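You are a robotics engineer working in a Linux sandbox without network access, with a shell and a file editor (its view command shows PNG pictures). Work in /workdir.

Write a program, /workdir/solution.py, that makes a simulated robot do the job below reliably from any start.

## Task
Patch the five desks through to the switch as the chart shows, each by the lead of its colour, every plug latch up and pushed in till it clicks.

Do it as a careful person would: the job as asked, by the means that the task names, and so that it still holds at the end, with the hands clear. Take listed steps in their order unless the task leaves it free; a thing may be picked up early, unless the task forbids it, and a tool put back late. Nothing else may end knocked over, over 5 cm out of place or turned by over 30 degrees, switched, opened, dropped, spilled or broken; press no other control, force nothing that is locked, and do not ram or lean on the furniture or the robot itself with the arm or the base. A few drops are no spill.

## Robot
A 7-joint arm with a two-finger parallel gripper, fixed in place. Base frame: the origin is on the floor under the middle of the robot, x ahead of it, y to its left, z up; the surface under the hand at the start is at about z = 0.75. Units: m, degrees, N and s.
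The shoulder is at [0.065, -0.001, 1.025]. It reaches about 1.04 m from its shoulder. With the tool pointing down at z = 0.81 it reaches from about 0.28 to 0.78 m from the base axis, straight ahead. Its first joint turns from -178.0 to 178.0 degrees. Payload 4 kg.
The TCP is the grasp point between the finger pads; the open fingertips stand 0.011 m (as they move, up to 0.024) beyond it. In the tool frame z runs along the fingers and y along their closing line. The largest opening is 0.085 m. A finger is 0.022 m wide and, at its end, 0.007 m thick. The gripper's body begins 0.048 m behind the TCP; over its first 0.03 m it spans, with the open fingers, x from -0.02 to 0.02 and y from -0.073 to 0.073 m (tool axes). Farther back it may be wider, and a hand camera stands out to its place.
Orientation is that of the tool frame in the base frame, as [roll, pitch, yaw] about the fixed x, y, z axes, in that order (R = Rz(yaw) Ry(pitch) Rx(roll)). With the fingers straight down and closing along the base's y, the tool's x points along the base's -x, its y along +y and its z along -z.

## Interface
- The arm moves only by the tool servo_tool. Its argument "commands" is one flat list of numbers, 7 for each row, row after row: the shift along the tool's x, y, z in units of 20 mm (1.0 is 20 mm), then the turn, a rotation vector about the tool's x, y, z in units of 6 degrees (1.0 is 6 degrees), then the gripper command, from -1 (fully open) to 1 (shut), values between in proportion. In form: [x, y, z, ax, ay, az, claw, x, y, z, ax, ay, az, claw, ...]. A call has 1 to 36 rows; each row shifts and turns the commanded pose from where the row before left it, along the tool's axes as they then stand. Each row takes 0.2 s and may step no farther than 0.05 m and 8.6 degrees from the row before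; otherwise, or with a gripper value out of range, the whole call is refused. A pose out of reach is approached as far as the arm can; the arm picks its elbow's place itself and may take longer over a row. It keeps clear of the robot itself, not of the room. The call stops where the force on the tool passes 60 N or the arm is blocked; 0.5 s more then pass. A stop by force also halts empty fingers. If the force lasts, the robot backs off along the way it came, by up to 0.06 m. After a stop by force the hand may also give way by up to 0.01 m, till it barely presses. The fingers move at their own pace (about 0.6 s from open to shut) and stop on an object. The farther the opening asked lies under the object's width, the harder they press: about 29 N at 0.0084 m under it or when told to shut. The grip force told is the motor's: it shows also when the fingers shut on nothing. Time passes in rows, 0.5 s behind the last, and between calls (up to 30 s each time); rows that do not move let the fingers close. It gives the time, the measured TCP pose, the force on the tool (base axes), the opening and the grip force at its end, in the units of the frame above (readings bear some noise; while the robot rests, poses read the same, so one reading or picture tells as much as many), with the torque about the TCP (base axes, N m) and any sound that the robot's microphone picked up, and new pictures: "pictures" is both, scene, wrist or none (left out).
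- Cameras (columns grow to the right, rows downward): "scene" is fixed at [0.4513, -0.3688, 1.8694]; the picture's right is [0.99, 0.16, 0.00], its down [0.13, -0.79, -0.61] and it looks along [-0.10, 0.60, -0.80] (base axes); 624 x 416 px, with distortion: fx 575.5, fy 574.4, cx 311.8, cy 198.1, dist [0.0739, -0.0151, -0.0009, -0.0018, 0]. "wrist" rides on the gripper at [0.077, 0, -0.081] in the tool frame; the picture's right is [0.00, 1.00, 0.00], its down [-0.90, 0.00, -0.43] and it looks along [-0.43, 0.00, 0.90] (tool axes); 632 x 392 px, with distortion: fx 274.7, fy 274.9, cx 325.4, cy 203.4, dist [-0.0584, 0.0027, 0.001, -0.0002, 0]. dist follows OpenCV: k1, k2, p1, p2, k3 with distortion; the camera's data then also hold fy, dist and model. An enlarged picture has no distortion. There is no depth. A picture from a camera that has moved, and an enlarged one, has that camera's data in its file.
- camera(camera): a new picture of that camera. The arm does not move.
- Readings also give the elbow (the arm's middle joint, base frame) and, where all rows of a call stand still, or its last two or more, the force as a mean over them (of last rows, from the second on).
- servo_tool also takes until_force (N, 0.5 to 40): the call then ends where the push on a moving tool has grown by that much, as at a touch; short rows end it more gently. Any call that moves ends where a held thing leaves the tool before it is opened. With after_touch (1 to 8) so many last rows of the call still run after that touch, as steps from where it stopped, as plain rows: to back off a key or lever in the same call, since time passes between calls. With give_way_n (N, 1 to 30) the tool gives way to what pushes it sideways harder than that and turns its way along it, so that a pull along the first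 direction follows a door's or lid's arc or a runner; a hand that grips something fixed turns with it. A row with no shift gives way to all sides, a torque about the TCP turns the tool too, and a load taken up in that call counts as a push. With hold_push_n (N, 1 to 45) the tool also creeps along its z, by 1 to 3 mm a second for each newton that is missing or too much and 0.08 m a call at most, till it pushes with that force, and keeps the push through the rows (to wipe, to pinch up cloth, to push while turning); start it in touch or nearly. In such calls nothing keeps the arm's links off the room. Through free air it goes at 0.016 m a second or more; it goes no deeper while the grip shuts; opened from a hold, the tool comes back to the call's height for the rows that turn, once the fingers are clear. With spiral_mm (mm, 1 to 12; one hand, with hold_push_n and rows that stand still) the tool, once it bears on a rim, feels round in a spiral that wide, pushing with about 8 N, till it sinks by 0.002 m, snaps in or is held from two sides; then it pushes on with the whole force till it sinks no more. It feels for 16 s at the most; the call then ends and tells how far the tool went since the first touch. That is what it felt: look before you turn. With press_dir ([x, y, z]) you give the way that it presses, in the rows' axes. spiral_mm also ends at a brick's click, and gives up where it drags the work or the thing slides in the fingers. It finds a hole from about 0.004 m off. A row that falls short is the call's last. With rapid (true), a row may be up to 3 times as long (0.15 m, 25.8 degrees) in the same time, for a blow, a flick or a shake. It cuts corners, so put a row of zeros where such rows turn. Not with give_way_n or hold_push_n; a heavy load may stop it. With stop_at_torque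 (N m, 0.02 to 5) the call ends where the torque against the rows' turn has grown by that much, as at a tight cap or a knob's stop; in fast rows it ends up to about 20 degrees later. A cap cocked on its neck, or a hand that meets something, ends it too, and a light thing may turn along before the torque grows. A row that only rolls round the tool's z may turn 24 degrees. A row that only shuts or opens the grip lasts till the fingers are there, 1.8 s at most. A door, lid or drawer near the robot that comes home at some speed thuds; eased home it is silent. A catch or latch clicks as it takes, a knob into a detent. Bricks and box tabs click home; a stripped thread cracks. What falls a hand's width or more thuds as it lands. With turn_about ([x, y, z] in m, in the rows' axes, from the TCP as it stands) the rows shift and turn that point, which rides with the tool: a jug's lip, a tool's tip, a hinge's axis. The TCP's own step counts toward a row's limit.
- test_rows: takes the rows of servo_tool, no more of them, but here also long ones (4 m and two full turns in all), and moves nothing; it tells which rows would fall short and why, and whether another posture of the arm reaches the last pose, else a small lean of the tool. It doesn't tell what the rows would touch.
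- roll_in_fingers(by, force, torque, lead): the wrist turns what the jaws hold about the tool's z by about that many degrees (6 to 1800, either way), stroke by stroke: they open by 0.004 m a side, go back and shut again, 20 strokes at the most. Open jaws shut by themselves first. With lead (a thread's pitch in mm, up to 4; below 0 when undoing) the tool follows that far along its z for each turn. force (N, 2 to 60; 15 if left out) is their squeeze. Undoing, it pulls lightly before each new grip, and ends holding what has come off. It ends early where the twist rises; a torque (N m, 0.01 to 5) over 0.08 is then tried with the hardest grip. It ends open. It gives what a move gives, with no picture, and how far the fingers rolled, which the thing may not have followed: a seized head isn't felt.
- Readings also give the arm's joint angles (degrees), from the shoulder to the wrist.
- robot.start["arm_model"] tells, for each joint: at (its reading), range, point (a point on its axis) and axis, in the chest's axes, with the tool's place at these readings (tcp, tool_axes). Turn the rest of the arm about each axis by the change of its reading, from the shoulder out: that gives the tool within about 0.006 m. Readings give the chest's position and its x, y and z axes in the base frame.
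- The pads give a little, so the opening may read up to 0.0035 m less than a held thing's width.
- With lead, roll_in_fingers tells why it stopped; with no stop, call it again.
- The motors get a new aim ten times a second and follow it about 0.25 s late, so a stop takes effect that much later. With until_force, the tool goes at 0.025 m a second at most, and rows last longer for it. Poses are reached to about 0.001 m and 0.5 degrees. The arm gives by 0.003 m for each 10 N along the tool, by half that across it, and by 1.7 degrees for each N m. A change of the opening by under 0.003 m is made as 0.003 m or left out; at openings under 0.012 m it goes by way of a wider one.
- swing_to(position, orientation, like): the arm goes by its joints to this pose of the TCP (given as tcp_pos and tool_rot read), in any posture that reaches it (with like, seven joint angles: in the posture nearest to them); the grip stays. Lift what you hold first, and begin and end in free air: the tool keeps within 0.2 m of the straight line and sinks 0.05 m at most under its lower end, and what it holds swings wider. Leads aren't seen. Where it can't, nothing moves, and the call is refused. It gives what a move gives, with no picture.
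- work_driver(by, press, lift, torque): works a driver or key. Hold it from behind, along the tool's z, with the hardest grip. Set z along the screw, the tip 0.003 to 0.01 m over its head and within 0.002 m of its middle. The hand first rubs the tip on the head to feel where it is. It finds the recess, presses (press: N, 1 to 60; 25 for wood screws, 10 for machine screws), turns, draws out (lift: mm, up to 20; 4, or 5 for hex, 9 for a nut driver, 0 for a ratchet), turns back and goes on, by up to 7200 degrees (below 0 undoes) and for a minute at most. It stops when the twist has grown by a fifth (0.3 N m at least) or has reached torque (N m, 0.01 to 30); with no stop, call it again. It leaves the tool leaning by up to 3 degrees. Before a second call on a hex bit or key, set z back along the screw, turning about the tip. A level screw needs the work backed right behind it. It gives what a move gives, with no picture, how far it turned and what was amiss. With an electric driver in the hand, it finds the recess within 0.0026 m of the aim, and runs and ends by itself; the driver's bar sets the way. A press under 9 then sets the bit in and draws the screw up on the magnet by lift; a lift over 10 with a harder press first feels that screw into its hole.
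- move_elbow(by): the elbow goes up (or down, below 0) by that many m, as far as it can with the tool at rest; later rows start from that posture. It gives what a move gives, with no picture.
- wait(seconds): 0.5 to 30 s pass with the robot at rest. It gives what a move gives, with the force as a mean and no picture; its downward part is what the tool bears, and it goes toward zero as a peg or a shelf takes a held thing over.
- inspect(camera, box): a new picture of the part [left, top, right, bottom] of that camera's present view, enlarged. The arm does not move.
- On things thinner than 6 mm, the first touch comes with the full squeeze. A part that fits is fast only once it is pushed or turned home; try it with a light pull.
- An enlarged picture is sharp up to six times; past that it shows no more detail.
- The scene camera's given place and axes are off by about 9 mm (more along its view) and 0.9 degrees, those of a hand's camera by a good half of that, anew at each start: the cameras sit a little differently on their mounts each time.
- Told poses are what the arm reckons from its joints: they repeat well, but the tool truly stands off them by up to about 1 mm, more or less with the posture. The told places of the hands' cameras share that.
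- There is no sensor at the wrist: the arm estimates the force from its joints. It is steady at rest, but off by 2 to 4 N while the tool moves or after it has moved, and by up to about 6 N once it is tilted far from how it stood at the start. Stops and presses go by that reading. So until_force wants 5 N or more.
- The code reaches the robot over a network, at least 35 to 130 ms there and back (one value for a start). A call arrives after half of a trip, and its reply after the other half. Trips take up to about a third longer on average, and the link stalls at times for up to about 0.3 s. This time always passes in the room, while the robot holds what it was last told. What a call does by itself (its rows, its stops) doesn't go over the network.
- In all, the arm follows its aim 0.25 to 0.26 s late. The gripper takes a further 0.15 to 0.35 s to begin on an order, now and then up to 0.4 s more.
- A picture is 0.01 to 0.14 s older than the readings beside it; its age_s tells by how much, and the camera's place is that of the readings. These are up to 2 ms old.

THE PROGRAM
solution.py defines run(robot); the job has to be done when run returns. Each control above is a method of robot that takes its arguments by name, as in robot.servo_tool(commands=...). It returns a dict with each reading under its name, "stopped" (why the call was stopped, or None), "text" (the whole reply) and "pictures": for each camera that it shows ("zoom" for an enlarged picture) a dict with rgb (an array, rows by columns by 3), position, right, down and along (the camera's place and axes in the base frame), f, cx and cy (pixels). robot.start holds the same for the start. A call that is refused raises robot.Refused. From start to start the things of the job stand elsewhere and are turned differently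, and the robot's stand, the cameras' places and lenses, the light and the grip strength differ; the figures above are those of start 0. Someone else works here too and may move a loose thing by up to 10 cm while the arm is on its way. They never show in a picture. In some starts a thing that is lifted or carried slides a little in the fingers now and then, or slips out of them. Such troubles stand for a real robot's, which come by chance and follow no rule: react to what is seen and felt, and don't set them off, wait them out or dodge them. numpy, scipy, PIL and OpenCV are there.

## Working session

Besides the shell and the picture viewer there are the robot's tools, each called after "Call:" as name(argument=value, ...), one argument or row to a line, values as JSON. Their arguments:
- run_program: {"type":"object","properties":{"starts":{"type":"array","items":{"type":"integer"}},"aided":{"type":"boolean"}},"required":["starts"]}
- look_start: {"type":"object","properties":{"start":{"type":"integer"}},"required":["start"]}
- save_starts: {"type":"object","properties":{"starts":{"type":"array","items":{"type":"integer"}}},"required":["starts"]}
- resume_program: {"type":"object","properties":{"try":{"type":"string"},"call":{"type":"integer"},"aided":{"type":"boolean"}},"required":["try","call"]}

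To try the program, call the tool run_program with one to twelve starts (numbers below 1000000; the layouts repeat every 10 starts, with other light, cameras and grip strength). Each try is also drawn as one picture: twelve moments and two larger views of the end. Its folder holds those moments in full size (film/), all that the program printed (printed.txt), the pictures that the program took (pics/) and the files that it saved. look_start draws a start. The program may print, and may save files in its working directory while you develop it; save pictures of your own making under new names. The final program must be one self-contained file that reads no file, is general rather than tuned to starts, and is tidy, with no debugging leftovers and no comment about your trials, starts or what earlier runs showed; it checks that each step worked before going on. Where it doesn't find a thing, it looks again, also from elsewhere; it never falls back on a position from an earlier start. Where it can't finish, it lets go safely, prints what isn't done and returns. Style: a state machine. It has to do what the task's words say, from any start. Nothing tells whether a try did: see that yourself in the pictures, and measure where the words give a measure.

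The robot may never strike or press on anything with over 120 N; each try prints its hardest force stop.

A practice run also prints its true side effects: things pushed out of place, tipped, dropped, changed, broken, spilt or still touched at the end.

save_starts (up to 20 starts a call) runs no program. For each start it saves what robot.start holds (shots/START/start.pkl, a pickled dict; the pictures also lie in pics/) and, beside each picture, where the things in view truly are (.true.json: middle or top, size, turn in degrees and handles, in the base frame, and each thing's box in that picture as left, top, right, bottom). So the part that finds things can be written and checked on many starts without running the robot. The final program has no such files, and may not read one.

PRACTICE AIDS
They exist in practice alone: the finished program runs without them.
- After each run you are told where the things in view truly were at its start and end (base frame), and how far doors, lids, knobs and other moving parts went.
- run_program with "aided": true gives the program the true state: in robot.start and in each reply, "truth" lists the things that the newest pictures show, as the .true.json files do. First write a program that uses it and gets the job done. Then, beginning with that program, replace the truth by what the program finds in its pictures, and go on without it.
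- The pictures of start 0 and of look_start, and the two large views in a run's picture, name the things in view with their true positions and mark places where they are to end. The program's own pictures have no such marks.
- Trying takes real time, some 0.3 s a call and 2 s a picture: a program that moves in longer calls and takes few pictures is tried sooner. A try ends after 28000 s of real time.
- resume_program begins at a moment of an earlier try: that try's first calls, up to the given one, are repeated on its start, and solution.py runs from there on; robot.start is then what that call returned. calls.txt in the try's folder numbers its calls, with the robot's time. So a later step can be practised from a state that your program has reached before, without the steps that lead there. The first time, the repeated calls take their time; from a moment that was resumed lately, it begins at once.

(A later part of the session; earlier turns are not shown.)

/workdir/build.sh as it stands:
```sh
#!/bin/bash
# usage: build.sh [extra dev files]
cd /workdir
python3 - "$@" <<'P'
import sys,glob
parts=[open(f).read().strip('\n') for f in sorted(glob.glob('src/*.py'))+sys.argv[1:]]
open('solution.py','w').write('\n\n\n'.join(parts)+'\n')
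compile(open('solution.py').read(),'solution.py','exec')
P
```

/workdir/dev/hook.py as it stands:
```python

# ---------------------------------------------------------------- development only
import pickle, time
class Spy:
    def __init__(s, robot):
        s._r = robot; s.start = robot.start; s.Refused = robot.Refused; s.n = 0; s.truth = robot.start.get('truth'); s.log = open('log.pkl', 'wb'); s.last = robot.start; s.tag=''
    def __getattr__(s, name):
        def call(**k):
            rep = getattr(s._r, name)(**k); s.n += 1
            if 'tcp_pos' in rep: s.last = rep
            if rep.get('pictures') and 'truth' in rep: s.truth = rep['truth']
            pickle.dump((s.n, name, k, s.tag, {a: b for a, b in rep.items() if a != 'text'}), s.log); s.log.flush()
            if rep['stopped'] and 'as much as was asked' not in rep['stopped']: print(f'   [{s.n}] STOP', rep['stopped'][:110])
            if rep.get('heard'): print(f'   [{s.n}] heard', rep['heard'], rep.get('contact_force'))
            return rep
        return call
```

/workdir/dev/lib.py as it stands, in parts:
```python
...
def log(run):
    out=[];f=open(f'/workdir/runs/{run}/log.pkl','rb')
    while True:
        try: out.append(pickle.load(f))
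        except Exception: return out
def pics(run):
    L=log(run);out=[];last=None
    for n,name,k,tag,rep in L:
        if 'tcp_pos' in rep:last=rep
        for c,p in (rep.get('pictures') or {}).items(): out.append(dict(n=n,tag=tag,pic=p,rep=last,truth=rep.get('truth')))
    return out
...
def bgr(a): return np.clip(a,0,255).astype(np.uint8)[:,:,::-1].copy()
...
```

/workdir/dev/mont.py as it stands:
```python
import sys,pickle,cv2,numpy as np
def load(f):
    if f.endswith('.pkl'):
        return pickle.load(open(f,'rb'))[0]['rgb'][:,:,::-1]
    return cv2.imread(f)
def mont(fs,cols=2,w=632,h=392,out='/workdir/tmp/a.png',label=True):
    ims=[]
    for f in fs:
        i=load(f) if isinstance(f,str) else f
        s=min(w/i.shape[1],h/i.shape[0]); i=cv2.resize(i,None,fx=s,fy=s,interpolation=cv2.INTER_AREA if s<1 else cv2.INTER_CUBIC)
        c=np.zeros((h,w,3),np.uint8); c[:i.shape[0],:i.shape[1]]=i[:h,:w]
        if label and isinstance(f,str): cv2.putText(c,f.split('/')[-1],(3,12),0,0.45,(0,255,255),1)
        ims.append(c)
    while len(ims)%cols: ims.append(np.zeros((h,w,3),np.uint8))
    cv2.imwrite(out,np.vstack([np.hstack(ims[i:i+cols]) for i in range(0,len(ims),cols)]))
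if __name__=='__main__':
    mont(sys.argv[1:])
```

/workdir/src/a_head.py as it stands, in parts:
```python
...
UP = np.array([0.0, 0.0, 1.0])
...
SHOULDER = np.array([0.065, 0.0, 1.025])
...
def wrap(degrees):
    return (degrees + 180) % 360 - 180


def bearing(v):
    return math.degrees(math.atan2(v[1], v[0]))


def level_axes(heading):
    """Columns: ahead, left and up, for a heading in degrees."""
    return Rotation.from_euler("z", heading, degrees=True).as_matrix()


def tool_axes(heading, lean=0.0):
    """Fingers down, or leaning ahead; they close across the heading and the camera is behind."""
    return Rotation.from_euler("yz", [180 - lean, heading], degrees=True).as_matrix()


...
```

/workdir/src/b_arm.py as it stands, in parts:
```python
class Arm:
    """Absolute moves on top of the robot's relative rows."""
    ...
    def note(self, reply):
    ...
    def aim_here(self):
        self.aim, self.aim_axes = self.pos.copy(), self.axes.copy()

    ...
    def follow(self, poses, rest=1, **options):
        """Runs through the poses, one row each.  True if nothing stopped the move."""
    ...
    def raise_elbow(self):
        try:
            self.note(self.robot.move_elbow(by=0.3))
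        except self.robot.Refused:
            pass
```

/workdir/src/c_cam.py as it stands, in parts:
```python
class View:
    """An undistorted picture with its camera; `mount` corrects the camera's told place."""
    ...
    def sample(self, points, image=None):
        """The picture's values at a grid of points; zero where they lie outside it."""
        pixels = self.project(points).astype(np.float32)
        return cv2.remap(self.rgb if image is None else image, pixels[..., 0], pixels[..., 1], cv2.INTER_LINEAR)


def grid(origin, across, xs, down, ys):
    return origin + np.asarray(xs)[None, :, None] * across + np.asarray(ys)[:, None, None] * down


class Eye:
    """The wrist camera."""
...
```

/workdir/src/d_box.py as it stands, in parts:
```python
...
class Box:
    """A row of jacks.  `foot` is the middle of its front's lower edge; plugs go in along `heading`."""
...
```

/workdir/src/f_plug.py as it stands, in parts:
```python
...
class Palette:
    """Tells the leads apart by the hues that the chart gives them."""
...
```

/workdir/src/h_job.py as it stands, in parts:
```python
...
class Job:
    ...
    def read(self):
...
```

Call:
run_program(
  starts=[0],
  aided=true,
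)

```text
start 0: the program ran to its end; ended at 404 s after 267 calls; force stops 0; side effects: none; picture: runs/008_start0/film.png
truly, at the start (base frame, m): yellow patch lead middle [0.587, 0.305, 0.753]; yellow plug middle [0.453, 0.385, 0.756], turned 62.0 degrees; yellow plug middle [0.472, 0.422, 0.756], turned 62.0 degrees; blue patch lead middle [0.447, 0.111, 0.753]; blue plug middle [0.34, 0.232, 0.756], turned 34.0 degrees; blue plug middle [0.375, 0.255, 0.756], turned 34.0 degrees; red patch lead middle [0.26, 0.569, 0.753]; red plug middle [0.363, 0.444, 0.756], turned -133.0 degrees; red plug middle [0.392, 0.475, 0.756], turned -133.0 degrees; green patch lead middle [0.116, 0.514, 0.753]; green plug middle [0.257, 0.434, 0.756], turned -112.0 degrees; green plug middle [0.272, 0.473, 0.756], turned -112.0 degrees; orange patch lead middle [0.147, 0.363, 0.752]; orange plug middle [0.287, 0.282, 0.756], turned -113.0 degrees; orange plug middle [0.303, 0.321, 0.756], turned -113.0 degrees
truly, at the end (base frame, m): yellow patch lead middle [0.335, 0.438, 0.76]; yellow plug middle [0.294, 0.616, 0.78], turned -42.0 degrees; yellow plug middle [0.396, 0.532, 0.756], turned 45.0 degrees; blue patch lead middle [0.332, 0.381, 0.766]; blue plug middle [0.322, 0.591, 0.78], turned -43.0 degrees; blue plug middle [0.51, 0.41, 0.78], turned -45.0 degrees; red patch lead middle [0.367, 0.363, 0.764]; red plug middle [0.588, 0.328, 0.78], turned -47.0 degrees; red plug middle [0.352, 0.568, 0.78], turned -44.0 degrees; green patch lead middle [0.397, 0.379, 0.776]; green plug middle [0.563, 0.356, 0.78], turned -47.0 degrees; green plug middle [0.378, 0.541, 0.78], turned -45.0 degrees; orange patch lead middle [0.15, 0.364, 0.752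]; orange plug middle [0.298, 0.303, 0.756], turned -103.0 degrees; orange plug middle [0.305, 0.32, 0.756], turned -115.0 degrees; patch chart middle [0.615, 0.625, 0.883], turned -45.0 degrees
 0.0077
   [177] heard snap [-11.1, -11.1, 9.6]
    [177] pressed 15 0.0135 -15.6977
[185] t=291 blue lead in 008 P1(0.2881,0.2574,0.7565 y150.0 p0.0 r0.0 s0.94)
    [188] near P1(0.2869,0.2584,0.7556 y149.8 p-3.0 r0.9 s0.80) 0.0011
        truth-est [0.3 0.6 0.2] yaw -0.8 tilt 90 q [59.6, 22.4, 12.7, 122.3, -8.4, 35.9, -71.2]
    [191] touched [0.0014 0.0004 0.0056]
    [193] shut 0.0141 [0.0016 0.0008 0.0067]
    [197] align P1(0.3037,0.5721,0.7799 y46.0 p0.6 r0.6 s0.68) P1(0.3043,0.5726,0.7804 y45.0 p0.0 r-0.0 s0.00) [[346.4559 274.1968] [290.003  274.1634]] [0.3347 0.6042 0.7801]
        truth-est [-0.2  0.3 -0.9] yaw -0.0 tilt 90 q [89.6, 63.5, 54.9, 65.3, -49.7, 73.7, -173.8]
    [199] met -0.0000
   [200] STOP stopped in row 10: it sank and bears again, or is held from two sides; the commanded pose is now the measured 
    [200] spiral 0.0078
    [201] pressed 15 0.0079 0.9865
    [202] pressed 22 0.0079 1.0574
    [203] pressed 28 0.0079 1.1984
[211] t=331 orange lead in 012 P4(0.3006,0.3239,0.7565 y-25.0 p0.0 r0.0 s0.81)
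    [214] near P4(0.3016,0.3225,0.7563 y-25.0 p-2.3 r2.2 s0.45) 0.0015
        truth-est [ 0.2 -0.8 -0.4] yaw 0.0 tilt 90 q [53.5, 28.1, 2.4, 110.5, -1.7, 41.6, 104.9]
    [217] touched [0.0004 0.001  0.0146]
    [217] GRIP -> LET_GO
    [217] LET_GO -> CHOOSE
[223] t=348 orange lead in 012 P4(0.0431,0.3910,0.7565 y135.0 p0.0 r0.0 s0.73)
        truth-est [-246.4 -118.    -0.5] yaw -149.0 tilt 90 q [95.5, 27.4, 2.9, 112.3, -1.8, 40.1, -136.3]
    [226] INSPECT -> CHOOSE
[232] t=361 orange lead in 012 P4(0.0445,0.3896,0.7565 y135.0 p0.0 r0.0 s0.70)
        truth-est [-244.4 -118.    -0.5] yaw -149.0 tilt 90 q [95.4, 27.2, 3.1, 112.2, -2.1, 40.8, -136.1]
    [235] INSPECT -> CHOOSE
[241] t=372 orange lead in 012 P4(0.0431,0.3910,0.7565 y135.0 p0.0 r0.0 s0.71)
        truth-est [-246.4 -118.    -0.5] yaw -149.0 tilt 90 q [95.8, 27.6, 3.4, 111.7, -2.4, 41.0, -135.7]
    [244] INSPECT -> CHOOSE
[250] t=384 orange lead in 6 P4(0.2922,0.3041,0.7565 y-15.0 p0.0 r0.0 s0.72)
    [253] near P4(0.2942,0.3043,0.7569 y-13.3 p-0.7 r0.2 s0.58) 0.0017
        truth-est [ 0.1 -0.4 -1. ] yaw -0.7 tilt 90 q [28.9, 30.1, -30.6, 113.2, 22.0, 42.5, 92.2]
    [256] touched [0.0004 0.0008 0.0144]
    [256] GRIP -> LET_GO
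    [256] LET_GO -> CHOOSE
    [262] CHOOSE -> RETIRE
Not done: yellow lead in 007
Not done: yellow lead in 2
Not done: blue lead in 008
Not done: red lead in 4
Not done: orange lead in 012
Not done: orange lead in 6
time 403.8 calls 267
```

```bash
cd /workdir && head -110 runs/008_start0/printed.txt | cut -c1-230
```

```text
    [20] calibrated [ 0.0023 -0.0036 -0.007   0.0056  0.0069 -0.0016] [24, 24] 0.1723
    [24] chart [('007', 48.65915557176294, '2'), ('008', 219.3032120792365, '1'), ('009', 1.1194461270154046, '4'), ('010', 139.98110703915123, '3'), ('012', 24.976183256870115, '6')] [['007', '008', '009', '010', '011', '012'], [
[29] t=45 red lead in 009 P2(0.3893,0.4783,0.7565 y-40.0 p0.0 r0.0 s0.92)
    [32] near P2(0.3908,0.4771,0.7549 y-43.0 p-4.1 r0.6 s0.80) 0.0016
        truth-est [-1.6 -0.7  0.9] yaw -0.0 tilt 90 q [49.4, 47.2, -9.4, 72.3, 7.6, 61.2, 80.3]
    [35] touched [0.0004 0.0002 0.0002]
    [37] shut 0.0141 [-0.0003  0.0005  0.0015]
    [41] align P2(0.3313,0.5463,0.7780 y45.5 p-1.4 r0.3 s0.75) P2(0.3306,0.5458,0.7806 y45.5 p-0.1 r0.0 s0.00) [[348.3818 273.704 ] [291.512  273.7456]] [0.3619 0.5772 0.7797]
        truth-est [-2.1  0.7  2. ] yaw 0.5 tilt 90 q [50.8, 57.0, -27.8, 67.3, 26.4, 61.7, 145.4]
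    [43] met 0.0070
    [44] pressed 15 0.0085 -16.7624
   [45] heard snap [-12.5, -14.5, 4.2]
    [45] pressed 22 0.0140 -19.0961
[53] t=83 red lead in 4 P2(0.3398,0.4626,0.7565 y-25.0 p0.0 r0.0 s0.90)
    [56] near P2(0.3434,0.4626,0.7554 y-23.3 p-3.2 r0.6 s0.80) 0.0017
        truth-est [-0.9 -0.5  0.4] yaw -0.7 tilt 90 q [47.5, 43.8, -17.7, 81.7, 14.7, 56.5, 86.2]
    [59] touched [0.0015 0.0007 0.0001]
    [61] shut 0.0141 [0.0015 0.001  0.0011]
    [65] align P2(0.5712,0.3071,0.7773 y45.5 p-5.7 r0.6 s0.73) P2(0.5703,0.3061,0.7805 y45.1 p0.0 r0.0 s0.00) [[345.264  280.1286] [289.3987 280.109 ]] [0.6008 0.3375 0.7796]
        truth-est [-1.1  1.5  2.4] yaw -0.5 tilt 90 q [14.0, 57.7, -36.1, 70.5, 34.3, 62.2, 172.3]
    [67] met 0.0041
    [68] pressed 15 0.0048 -16.0485
    [69] pressed 22 0.0067 -20.0822
    [70] pressed 28 0.0121 -20.2215
[78] t=124 yellow lead in 007 P0(0.4574,0.3824,0.7565 y155.0 p0.0 r0.0 s0.94)
    [81] near P0(0.4575,0.3831,0.7560 y151.8 p-1.5 r-0.2 s0.80) 0.0020
        truth-est [ 0.9  0.4 -0.1] yaw 0.2 tilt 90 q [46.1, 42.8, 2.4, 80.8, -2.0, 55.9, -68.2]
    [84] touched [0.001  0.0017 0.0003]
    [86] shut 0.0141 [0.0009 0.0019 0.0015]
    [90] align P0(0.2766,0.6001,0.7791 y46.1 p-0.7 r0.8 s0.65) P0(0.2763,0.5996,0.7800 y45.1 p-0.2 r-0.1 s0.00) [[350.8426 273.5842] [294.5764 273.597 ]] [0.3075 0.6312 0.7803]
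        truth-est [-1.6  0.3  0.9] yaw -0.1 tilt 90 q [94.9, 70.8, 69.1, 61.1, -62.8, 82.0, -174.2]
    [92] met 0.0062
    [93] pressed 15 0.0077 -4.8895
    [94] pressed 22 0.0077 -4.8195
    [95] pressed 28 0.0076 -4.9609
[103] t=162 green lead in 010 P3(0.2677,0.4752,0.7565 y-20.0 p0.0 r0.0 s0.69)
    [106] near P3(0.2698,0.4751,0.7556 y-22.0 p-4.5 r0.8 s0.61) 0.0013
        truth-est [-1.  -1.1  0.2] yaw -0.0 tilt 90 q [60.6, 41.8, -7.4, 88.7, 6.4, 49.7, 89.8]
    [108] GRIP -> LET_GO
    [108] LET_GO -> CHOOSE
[114] t=178 green lead in 3 P3(0.2522,0.4369,0.7565 y-20.0 p0.0 r0.0 s0.93)
    [117] near P3(0.2541,0.4369,0.7557 y-20.4 p-4.1 r0.3 s0.79) 0.0014
        truth-est [-0.8  0.2  0.1] yaw 0.4 tilt 90 q [60.5, 35.7, -6.9, 96.0, 5.5, 48.7, 89.9]
    [120] touched [-0.0003 -0.     -0.0001]
    [122] shut 0.0141 [-0.0002  0.0002  0.001 ]
    [126] align P3(0.5429,0.3332,0.7773 y45.2 p-0.9 r0.1 s0.78) P3(0.5424,0.3325,0.7794 y45.1 p0.2 r0.0 s0.00) [[344.9464 268.5929] [289.6664 268.6605]] [0.5737 0.3644 0.7797]
        truth-est [-1.2  1.2  1.6] yaw -0.2 tilt 90 q [18.4, 55.9, -32.8, 73.1, 31.2, 60.0, 169.8]
    [128] met 0.0067
    [129] pressed 15 0.0092 -14.7778
   [130] heard snap [-16.0, -16.3, 8.8]
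    [130] pressed 22 0.0141 -22.8401
[138] t=217 green lead in 010 P3(0.3538,0.5023,0.7565 y60.0 p0.0 r0.0 s0.95)
    [141] near P3(0.3543,0.5031,0.7566 y59.1 p-2.4 r0.3 s0.80) 0.0013
        truth-est [-0.2  1.4 -0.8] yaw -0.1 tilt 90 q [41.7, 54.4, -39.1, 68.5, 33.7, 67.8, 159.3]
    [144] touched [ 0.0008  0.0004 -0.0001]
    [146] shut 0.0141 [0.0006 0.0008 0.0012]
    [150] align P3(0.3586,0.5202,0.7779 y45.7 p-1.3 r0.6 s0.79) P3(0.3577,0.5194,0.7798 y45.1 p0.2 r0.0 s0.00) [[348.7203 274.9528] [292.9728 274.9885]] [0.389  0.5503 0.7793]
        truth-est [-1.6  1.7  2. ] yaw 0.3 tilt 89 q [44.0, 57.9, -34.8, 69.2, 33.0, 62.7, 144.1]
    [152] met 0.0066
    [153] pressed 15 0.0077 -14.8522
   [154] heard snap [-10.6, -9.8, 3.6]
    [154] pressed 22 0.0132 -14.4232
[162] t=255 blue lead in 1 P1(0.3801,0.2506,0.7565 y125.0 p0.0 r0.0 s0.96)
    [165] near P1(0.3786,0.2520,0.7551 y123.3 p-3.0 r0.4 s0.80) 0.0013
        truth-est [0.1 0.5 0.7] yaw -0.3 tilt 90 q [52.9, 28.9, 19.1, 110.8, -13.8, 42.2, -81.1]
    [168] touched [ 0.0007  0.0004 -0.0003]
    [170] shut 0.0141 [0.0006 0.0005 0.0009]
    [174] align P1(0.4878,0.3866,0.7801 y46.5 p0.9 r0.8 s0.63) P1(0.4886,0.3868,0.7802 y45.5 p0.3 r0.1 s0.00) [[350.5148 272.3484] [294.4622 272.3695]] [0.5195 0.4183 0.7803]
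        truth-est [ 0.1  0.7 -1. ] yaw -0.5 tilt 89 q [60.7, 54.0, 36.8, 76.9, -33.9, 60.4, -153.0]
    [176] met 0.0077
   [177] heard snap [-11.1, -11.1, 9.6]
    [177] pressed 15 0.0135 -15.6977
[185] t=291 blue lead in 008 P1(0.2881,0.2574,0.7565 y150.0 p0.0 r0.0 s0.94)
    [188] near P1(0.2869,0.2584,0.7556 y149.8 p-3.0 r0.9 s0.80) 0.0011
        truth-est [0.3 0.6 0.2] yaw -0.8 tilt 90 q [59.6, 22.4, 12.7, 122.3, -8.4, 35.9, -71.2]
    [191] touched [0.0014 0.0004 0.0056]
    [193] shut 0.0141 [0.0016 0.0008 0.0067]
    [197] align P1(0.3037,0.5721,0.7799 y46.0 p0.6 r0.6 s0.68) P1(0.3043,0.5726,0.7804 y45.0 p0.0 r-0.0 s0.00) [[346.4559 274.1968] [290.003  274.1634]] [0.3347 0.6042 0.7801]
        truth-est [-0.2  0.3 -0.9] yaw -0.0 tilt 90 q [89.6, 63.5, 54.9, 65.3, -49.7, 73.7, -173.8]
    [199] met -0.0000
   [200] STOP stopped in row 10: it sank and bears again, or is held from two sides; the commanded pose is now the measured 
    [200] spiral 0.0078
    [201] pressed 15 0.0079 0.9865
    [202] pressed 22 0.0079 1.0574
    [203] pressed 28 0.0079 1.1984
[211] t=331 orange lead in 012 P4(0.3006,0.3239,0.7565 y-25.0 p0.0 r0.0 s0.81)
    [214] near P4(0.3016,0.3225,0.7563 y-25.0 p-2.3 r2.2 s0.45) 0.0015
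        truth-est [ 0.2 -0.8 -0.4] yaw 0.0 tilt 90 q [53.5, 28.1, 2.4, 110.5, -1.7, 41.6, 104.9]
    [217] touched [0.0004 0.001  0.0146]
    [217] GRIP -> LET_GO
    [217] LET_GO -> CHOOSE
[223] t=348 orange lead in 012 P4(0.0431,0.3910,0.7565 y135.0 p0.0 r0.0 s0.73)
        truth-est [-246.4 -118.    -0.5] yaw -149.0 tilt 90 q [95.5, 27.4, 2.9, 112.3, -1.8, 40.1, -136.3]
    [226] INSPECT -> CHOOSE
[232] t=361 orange lead in 012 P4(0.0445,0.3896,0.7565 y135.0 p0.0 r0.0 s0.70)
        truth-est [-244.4 -118.    -0.5] yaw -149.0 tilt 90 q [95.4, 27.2, 3.1, 112.2, -2.1, 40.8, -136.1]
    [235] INSPECT -> CHOOSE
[241] t=372 orange lead in 012 P4(0.0431,0.3910,0.7565 y135.0 p0.0 r0.0 s0.71)
        truth-est [-246.4 -118.    -0.5] yaw -149.0 tilt 90 q [95.8, 27.6, 3.4, 111.7, -2.4, 41.0, -135.7]
    [244] INSPECT -> CHOOSE
[250] t=384 orange lead in 6 P4(0.2922,0.3041,0.7565 y-15.0 p0.0 r0.0 s0.72)
    [253] near P4(0.2942,0.3043,0.7569 y-13.3 p-0.7 r0.2 s0.58) 0.0017
        truth-est [ 0.1 -0.4 -1. ] yaw -0.7 tilt 90 q [28.9, 30.1, -30.6, 113.2, 22.0, 42.5, 92.2]
    [256] touched [0.0004 0.0008 0.0144]
    [256] GRIP -> LET_GO
    [256] LET_GO -> CHOOSE
    [262] CHOOSE -> RETIRE
Not done: yellow lead in 007
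Not done: yellow lead in 2
Not done: blue lead in 008
```

```bash
cd /workdir && cat >> dev/lib.py <<'E'
def cal(run):
    d=pickle.load(open(f'/workdir/runs/{run}/cal.pkl','rb'));return d[0],[Box(*x) for x in d[1]],(Palette(d[2],d[3]) if len(d)>2 else None)
def tagged(im,t):
    im=im.copy();cv2.putText(im,str(t),(4,22),0,0.8,(0,0,0),4);cv2.putText(im,str(t),(4,22),0,0.8,(0,255,255),2);return im
E
cat > dev/ov.py <<'E'
# montage of the overviews of a run (table plane rectified), or of given call numbers
exec(open('/workdir/dev/lib.py').read())
run=sys.argv[1];P=pics(run);m,B,pal=cal(run)
if len(sys.argv)>2 and sys.argv[2][0].isdigit():
    ns=[int(a) for a in sys.argv[2:]];sel=[p for p in P if p['n'] in ns];mont([tagged(bgr(p['pic']['rgb']),p['n']) for p in sel],min(3,len(sel)) if len(sel)!=4 else 2,*( (632,392) if len(sel) in(1,2,4) else (500,310)))
elif len(sys.argv)>2:
    sel=[p for p in P if p['tag']==sys.argv[2]];mont([tagged(bgr(p['pic']['rgb']),p['n']) for p in sel][:16],4,400,248)
else:
    sel=[p for p in P if p['tag'] in('CHOOSE','RETIRE','CHECK') and p['pic']['f']<300]
    mid=(B[0].foot+B[1].foot)/2;A=B[0].axes
    g=grid(mid+UP*0.007,-A[:,1],np.arange(-0.4,0.4,0.001),-A[:,0],np.arange(-0.04,0.36,0.001))
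    mont([tagged(bgr(View(p['pic'],m).sample(g)*1.2),p['n']) for p in sel][:18],3,560,280)
E
python3 dev/ov.py 008_start0
```

```text
(no output)
```

View /workdir/tmp/a.png

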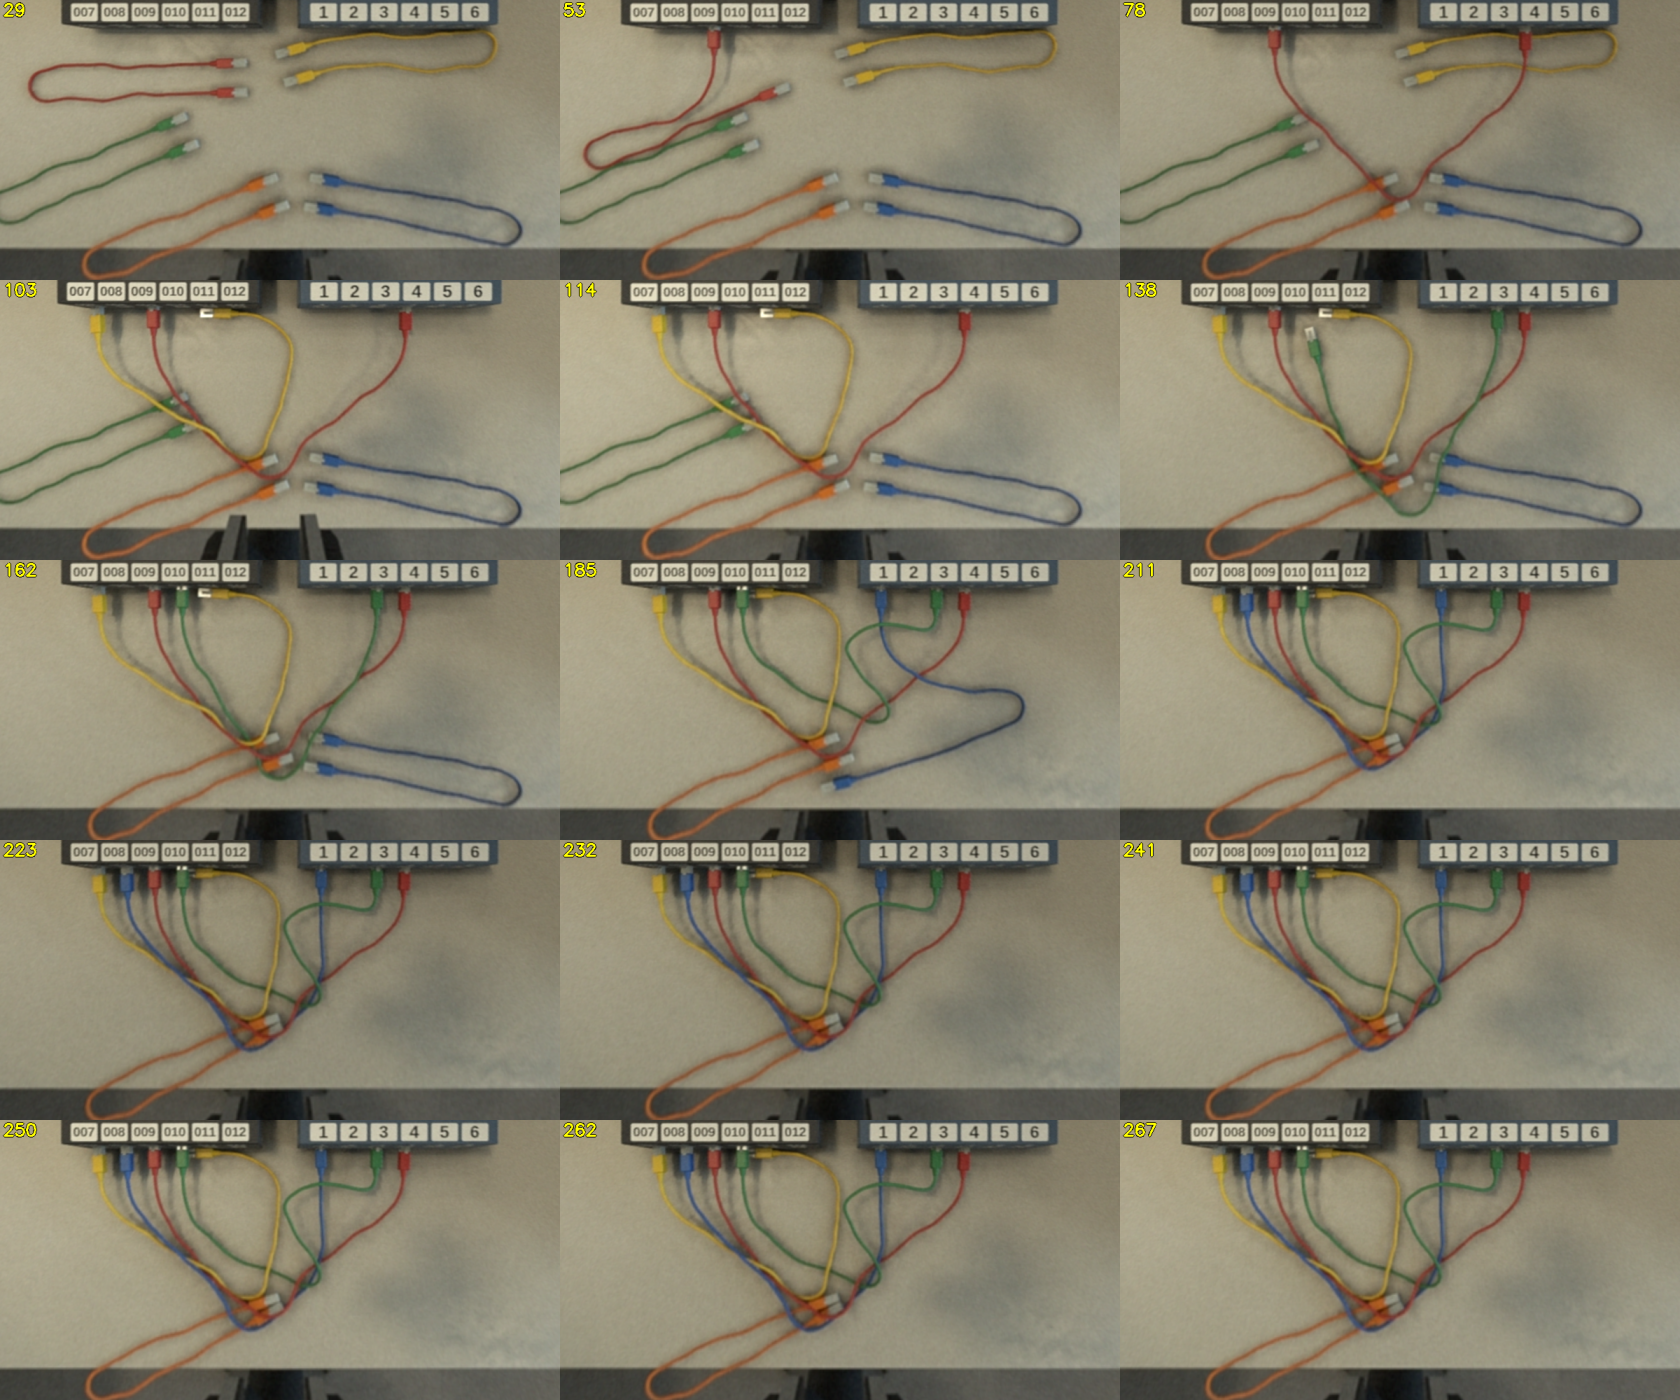

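```bash
cd /workdir && cat > dev/calls.py <<'E'
exec(open('/workdir/dev/lib.py').read())
L=log(sys.argv[1]);a,b=int(sys.argv[2]),int(sys.argv[3]);m,B,pal=cal(sys.argv[1]);A=B[0].axes;mid=(B[0].foot+B[1].foot)/2
for n,name,k,tag,r in L:
    if a<=n<=b and 'tcp_pos' in r:
        print(n,tag,name,len(k.get('commands',[]))//7,{x:(np.round(y,2).tolist()) for x,y in k.items() if x!='commands'},'t',r['time_s'],np.round((r['tcp_pos']-mid)@A*1e3,1),r['tool_rot'],'F',np.round(r['contact_force']@A,1),'T',r['torque'],'gap',r['finger_gap'],r['grip_force'],'q',r['joint angles'],r.get('heard') or '',(r['stopped'] or '')[:60])
E
python3 dev/calls.py 008_start0 42 46; python3 dev/calls.py 008_start0 66 71; python3 dev/calls.py 008_start0 91 96;python3 dev/calls.py 008_start0 198 204
cat > dev/al.py <<'E'
exec(open('/workdir/dev/lib.py').read())
run=sys.argv[1];P=pics(run);m,B,pal=cal(run)
mont([tagged(bgr(p['pic']['rgb']*1.2),p['n']) for p in P if p['tag']=='ALIGN'][:9],3,560,348)
E
python3 dev/al.py 008_start0
```

```text
42 PUSH servo_tool 3 {} t 66.8 [-37.3 169.3  51.6] [-179.9, -1.2, -135.1] F [0.4 1.3 0.3] T [-0.15, -0.12, 0.12] gap 0.0141 29.0 q [51.1, 58.8, -27.9, 62.7, 25.7, 65.3, 146.5]  
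43 PUSH servo_tool 6 {'until_force': 6.0} t 68.5 [-25.1 168.9  50.9] [-179.9, -1.4, -135.0] F [ 3.3  1.7 -0.8] T [-0.24, -0.11, 0.26] gap 0.0141 28.6 q [51.4, 60.4, -28.0, 58.9, 25.7, 67.4, 147.9]  stopped in row 6: the force on the tool changed by as much a
44 PUSH servo_tool 8 {'hold_push_n': 15, 'press_dir': [-1.0, 0.0, -0.02]} t 70.7 [-23.1 169.2  51.4] [-179.8, -2.5, -135.0] F [-16.8  -1.3   4.7] T [-0.43, -0.09, 0.1] gap 0.0141 29.0 q [51.8, 61.6, -28.1, 56.2, 25.4, 69.9, 148.6]  
45 PUSH servo_tool 8 {'hold_push_n': 22, 'press_dir': [-1.0, 0.0, -0.04]} t 72.9 [-17.6 169.4  50.8] [-179.5, -2.5, -134.9] F [-19.1  -1.4   4.2] T [-0.25, -0.26, 0.08] gap 0.0141 29.2 q [52.1, 62.4, -27.9, 54.3, 25.6, 70.9, 149.1] snap 
46 RELEASE servo_tool 1 {} t 74.5 [-17.4 169.5  51. ] [-179.5, -2.4, -135.0] F [-0.6  2.5  0.3] T [-0.15, -0.32, 0.21] gap 0.022 0.1 q [52.1, 62.3, -27.9, 54.6, 25.6, 70.7, 149.0]  
66 PUSH servo_tool 4 {} t 105.2 [ -36.3 -168.6   52. ] [-179.3, -5.9, -135.2] F [1.1 0.1 2.5] T [-0.06, 0.03, 0.2] gap 0.0141 28.5 q [18.3, 61.9, -34.9, 59.1, 33.2, 73.7, 174.5]  
67 PUSH servo_tool 6 {'until_force': 6.0} t 106.7 [ -27.  -169.    52.6] [-179.4, -5.7, -135.2] F [ 3.1 -0.3  0.8] T [0.12, 0.08, 0.2] gap 0.0141 28.6 q [18.9, 62.9, -34.9, 56.5, 33.2, 74.8, 175.2]  stopped in row 4: the force on the tool changed by as much a
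68 PUSH servo_tool 8 {'hold_push_n': 15, 'press_dir': [-0.99, 0.01, -0.1]} t 108.9 [ -25.9 -169.5   53. ] [-179.5, -6.8, -135.2] F [-16.    1.    7.2] T [0.12, 0.0, 0.08] gap 0.0141 29.1 q [19.6, 63.9, -34.7, 53.9, 32.9, 77.2, 175.9]  
69 PUSH servo_tool 8 {'hold_push_n': 22, 'press_dir': [-0.99, 0.01, -0.12]} t 111.1 [ -23.8 -169.5   52.2] [-179.4, -7.2, -135.2] F [-20.1  -0.1   6.5] T [0.06, 0.28, 0.13] gap 0.0141 28.8 q [20.1, 64.5, -34.6, 52.5, 32.9, 78.2, 176.2]  
70 PUSH servo_tool 8 {'hold_push_n': 28, 'press_dir': [-0.99, 0.01, -0.13]} t 113.3 [ -18.3 -169.4   50.4] [-179.5, -7.4, -135.2] F [-20.2   0.6   5.4] T [-0.18, 0.13, 0.24] gap 0.0141 28.6 q [20.1, 66.0, -36.7, 50.3, 35.0, 79.8, 175.9]  
71 RELEASE servo_tool 1 {} t 114.9 [ -18.  -169.4   50.4] [-179.5, -7.3, -135.2] F [ 0.3 -0.6  1.8] T [0.01, -0.06, 0.17] gap 0.022 0.1 q [20.0, 65.8, -36.7, 50.6, 35.0, 79.5, 175.8]  
91 PUSH servo_tool 3 {} t 145.8 [-36.5 245.8  50.2] [-179.1, -0.3, -135.8] F [0.7 0.7 1.3] T [-0.15, -0.02, 0.25] gap 0.0141 28.8 q [94.5, 75.1, 77.6, 56.9, -69.9, 88.3, -175.4]  
92 PUSH servo_tool 6 {'until_force': 6.0} t 147.4 [-25.4 245.7  50.5] [-179.1, -0.8, -135.4] F [-2.9 -2.2  1.4] T [-0.17, 0.02, 0.12] gap 0.0141 28.9 q [93.0, 81.9, 92.8, 52.4, -84.2, 97.8, -175.4]  
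93 PUSH servo_tool 8 {'hold_push_n': 15, 'press_dir': [-1.0, 0.01, -0.01]} t 148.2 [-24.1 245.8  50.4] [-178.9, -0.5, -135.2] F [-4.9 -3.4  1.3] T [-0.14, 0.11, 0.04] gap 0.0141 29.0 q [93.1, 81.9, 92.8, 52.5, -84.1, 97.5, -175.2]  
94 PUSH servo_tool 8 {'hold_push_n': 22, 'press_dir': [-1.0, 0.01, -0.01]} t 149.0 [-24.1 245.8  50.3] [-178.9, -0.5, -135.2] F [-4.8 -3.7  1.4] T [-0.16, 0.12, 0.05] gap 0.0141 28.6 q [93.1, 81.9, 92.8, 52.5, -84.1, 97.5, -175.2]  
95 PUSH servo_tool 8 {'hold_push_n': 28, 'press_dir': [-1.0, 0.01, -0.01]} t 149.8 [-24.1 245.8  50.3] [-178.9, -0.5, -135.2] F [-5.  -3.7  1.6] T [-0.16, 0.11, 0.05] gap 0.0141 29.0 q [93.2, 81.9, 92.8, 52.5, -84.1, 97.5, -175.2]  
96 RELEASE servo_tool 1 {} t 151.4 [-24.1 245.8  50.5] [-178.9, -0.5, -135.1] F [1.1 0.3 0.5] T [-0.1, 0.11, 0.16] gap 0.022 0.0 q [93.2, 81.8, 92.5, 52.6, -83.9, 97.4, -175.1]  
198 PUSH servo_tool 3 {} t 312.9 [-37.2 208.2  54.4] [-179.5, 0.6, -135.8] F [ 1.3 -1.3  1. ] T [0.08, 0.18, 0.2] gap 0.0141 29.2 q [89.6, 65.0, 56.8, 63.2, -51.1, 74.8, -175.0]  
199 PUSH servo_tool 6 {'until_force': 6.0} t 314.3 [-31.7 207.1  55.4] [-179.4, 0.2, -135.9] F [ 1.2 -1.6  1.3] T [0.01, 0.22, 0.2] gap 0.0141 29.0 q [89.0, 66.1, 58.4, 61.1, -52.4, 76.9, -175.2]  stopped in row 4: the force on the tool changed by as much a
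200 PUSH servo_tool 10 {'hold_push_n': 20, 'press_dir': [-1.0, 0.02, 0.01], 'spiral_mm': 5} t 317.6 [-22.5 208.1  57.2] [-179.3, -2.7, -135.9] F [ 1.1 -0.9  0. ] T [-0.04, 0.19, 0.13] gap 0.0141 28.6 q [86.8, 70.2, 64.1, 53.1, -57.7, 85.5, -176.3]  stopped in row 10: it sank and bears again, or is held from 
201 PUSH servo_tool 8 {'hold_push_n': 15, 'press_dir': [-1.0, 0.02, -0.05]} t 318.5 [-22.5 208.1  57.2] [-179.3, -2.7, -135.9] F [ 1.  -1.1 -0.1] T [-0.03, 0.18, 0.12] gap 0.0141 28.6 q [86.9, 70.2, 64.1, 53.2, -57.7, 85.4, -176.3]  
202 PUSH servo_tool 8 {'hold_push_n': 22, 'press_dir': [-1.0, 0.02, -0.05]} t 319.2 [-22.5 208.1  57.2] [-179.3, -2.7, -136.0] F [ 1.1 -1.1  0. ] T [-0.04, 0.17, 0.11] gap 0.0141 29.1 q [86.9, 70.2, 64.1, 53.2, -57.7, 85.4, -176.4]  
203 PUSH servo_tool 8 {'hold_push_n': 28, 'press_dir': [-1.0, 0.02, -0.05]} t 320.1 [-22.5 208.1  57.2] [-179.3, -2.7, -136.0] F [ 1.2 -1.2 -0.2] T [-0.04, 0.19, 0.11] gap 0.0141 28.8 q [86.9, 70.2, 64.1, 53.2, -57.7, 85.4, -176.4]  
204 RELEASE servo_tool 1 {} t 321.3 [-22.5 208.1  57.2] [-179.3, -2.7, -136.0] F [ 1.7 -0.4  0. ] T [-0.12, 0.17, 0.12] gap 0.022 0.0 q [86.9, 70.2, 64.1, 53.2, -57.7, 85.4, -176.4]  
```

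View /workdir/tmp/a.png

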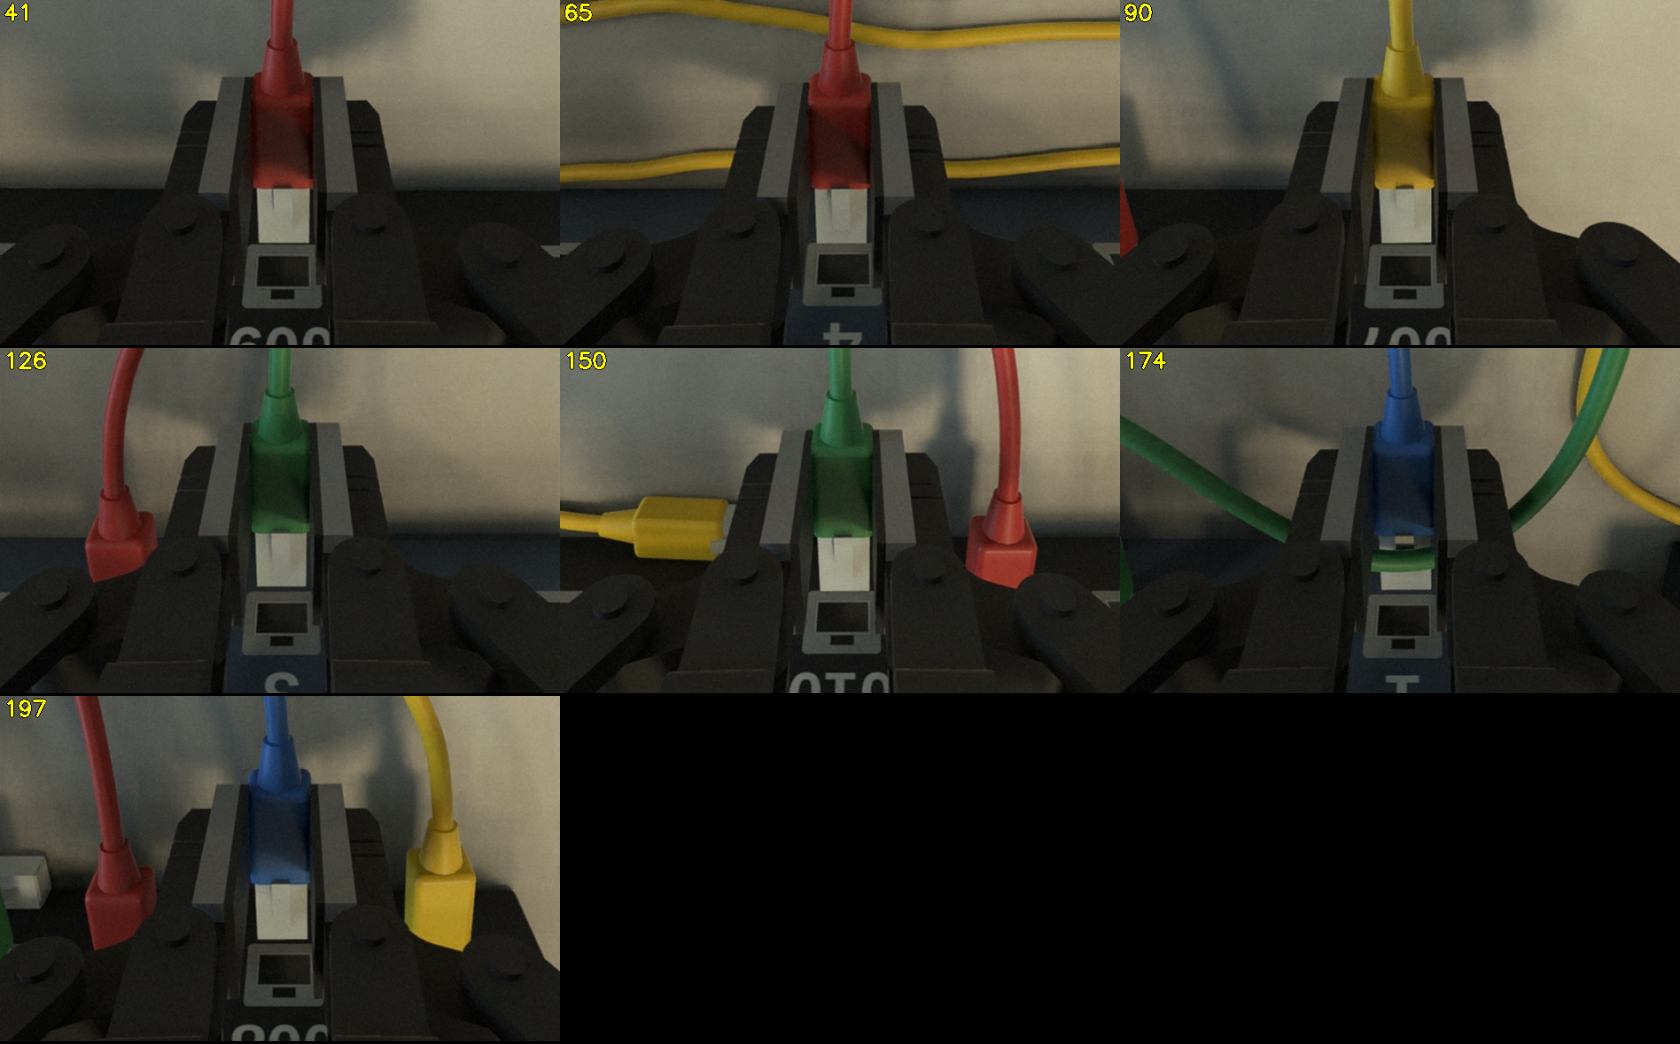

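```bash
cd /workdir && python3 - <<'E'
import pickle,pprint
for s in (0,5,12):
    d=pickle.load(open(f'shots/{s}/start.pkl','rb'))
    if s==0: pprint.pprint(d['arm_model'],width=200); print(d.keys())
    print(d['tcp_pos'],d['joint angles'],d['chest position'])
E
```

```text
{'at': [81.28, 6.91, -1.57, 88.18, 0.19, 84.79, 96.92],
 'axis': [[0.0, 0.0, 1.0], [-0.9884, 0.1516, 0.0], [-0.0182, -0.1188, -0.9927], [-0.9922, 0.1247, 0.0033], [-0.1239, -0.9883, 0.0887], [-0.9922, 0.1244, 0.0], [-0.0003, -0.0021, 1.0]],
 'point': [[0.06, 0.0, -0.1284], [0.0653, -0.0008, 0.0], [0.0754, 0.0232, 0.2089], [0.073, 0.049, 0.4177], [0.0925, 0.2558, 0.3993], [0.1054, 0.3605, 0.3899], [0.1053, 0.3609, 0.2224]],
 'range': [[-175.0, 175.0], [-126.0, 126.0], [-175.0, 175.0], [2.0, 145.0], [-175.0, 175.0], [-117.0, 117.0], [-175.0, 175.0]],
 'slides': [False, False, False, False, False, False, False],
 'tcp': [0.1053, 0.3612, 0.0804],
 'tool_axes': [[-1.0, 0.0039, -0.0003], [0.0039, 1.0, 0.0021], [0.0003, 0.0021, -1.0]]}
dict_keys(['stopped', 'text', 'time_s', 'tcp_pos', 'tool_rot', 'contact_force', 'torque', 'finger_gap', 'grip_force', 'joint angles', 'elbow', 'chest position', 'chest axes', 'pictures', 'arm_model'])
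[0.1051, 0.3612, 1.1053] [81.3, 6.9, -1.6, 88.2, 0.2, 84.8, 96.9] [-0.0, 0.0002, 1.0248]
[0.4768, -0.0905, 1.0739] [12.2, 17.1, 34.3, 83.4, -9.6, 82.4, -157.8] [-0.0001, 0.0001, 1.0247]
[0.4466, 0.275, 1.0736] [26.6, 23.4, -13.9, 72.5, 5.5, 84.8, 140.0] [-0.0001, 0.0, 1.0248]
```

```bash
cd /workdir && cat > dev/e7.py <<'E'
def run(robot):
    robot=Spy(robot);arm=Arm(robot);eye=Eye(robot,arm)
    az=bearing(arm.pos-SHOULDER);print(az,arm.joints)
    def flip(r,z,lean,side):
        pos=SHOULDER*[1,1,0]+level_axes(az)@[r,0,z]
        rot=Rotation.from_matrix(tool_axes(az,lean)).as_euler('xyz',degrees=True)
        try:
            rep=robot.swing_to(position=pos.tolist(),orientation=rot.tolist(),like=[az+side*20,25,side*30,85,side*160,-75,0])
            arm.note(rep);arm.aim_here();print('ok',r,z,lean,arm.joints,rep['time_s'],rep['text'][-200:]);return arm.joints[5]<0
        except robot.Refused as e: print('refused',r,z,lean,e)
    for a in [(0.42,1.12,0,-1),(0.42,1.12,0,1),(0.55,1.2,45,-1),(0.62,1.3,70,-1)]:
        if flip(*a):break
    h=45 if az>20 else 0
    mid=level_axes(h-5)@[0.66,0,0.75];A=level_axes(h)
    def go(x,y,z,t,lean=0):
        to=mid+A@[x,y,z];turn=t-wrap(arm.heading-h);tilt=lean-arm.lean
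        n=max(1,math.ceil(np.linalg.norm(to-arm.aim)/0.04),math.ceil(math.hypot(turn,tilt)/7.5))
        arm.follow([(arm.aim+(to-arm.aim)*s,tool_axes(arm.heading+turn*s,arm.lean+tilt*s)) for s in np.arange(1,n+1)/n],rest=2)
        print((x,y,z,t),arm.joints,robot.last['elbow'],np.round((arm.pos-to)*1e3,1),robot.last['time_s'],n)
    for p in [(-.165,0,.35,0),(-.1,.1,.1,-110),(-.05,.25,.1,0),(-.165,0,.35,0),(-.1,-.1,.1,110),(-.05,.25,.1,0),(-.165,0,.35,0),(-.28,0,.1,-110),(-.05,-.25,.1,0),(-.165,0,.35,0),(-.28,0,.1,150),(-.05,-.25,.1,0),(-.28,0,.1,-150),(-.165,0,.35,0)]:
        go(*p)
    arm.raise_elbow();print(arm.joints)
    go(-.05,.25,.1,0)
E
./build.sh dev/hook.py dev/e7.py
```

```text
(no output)
```

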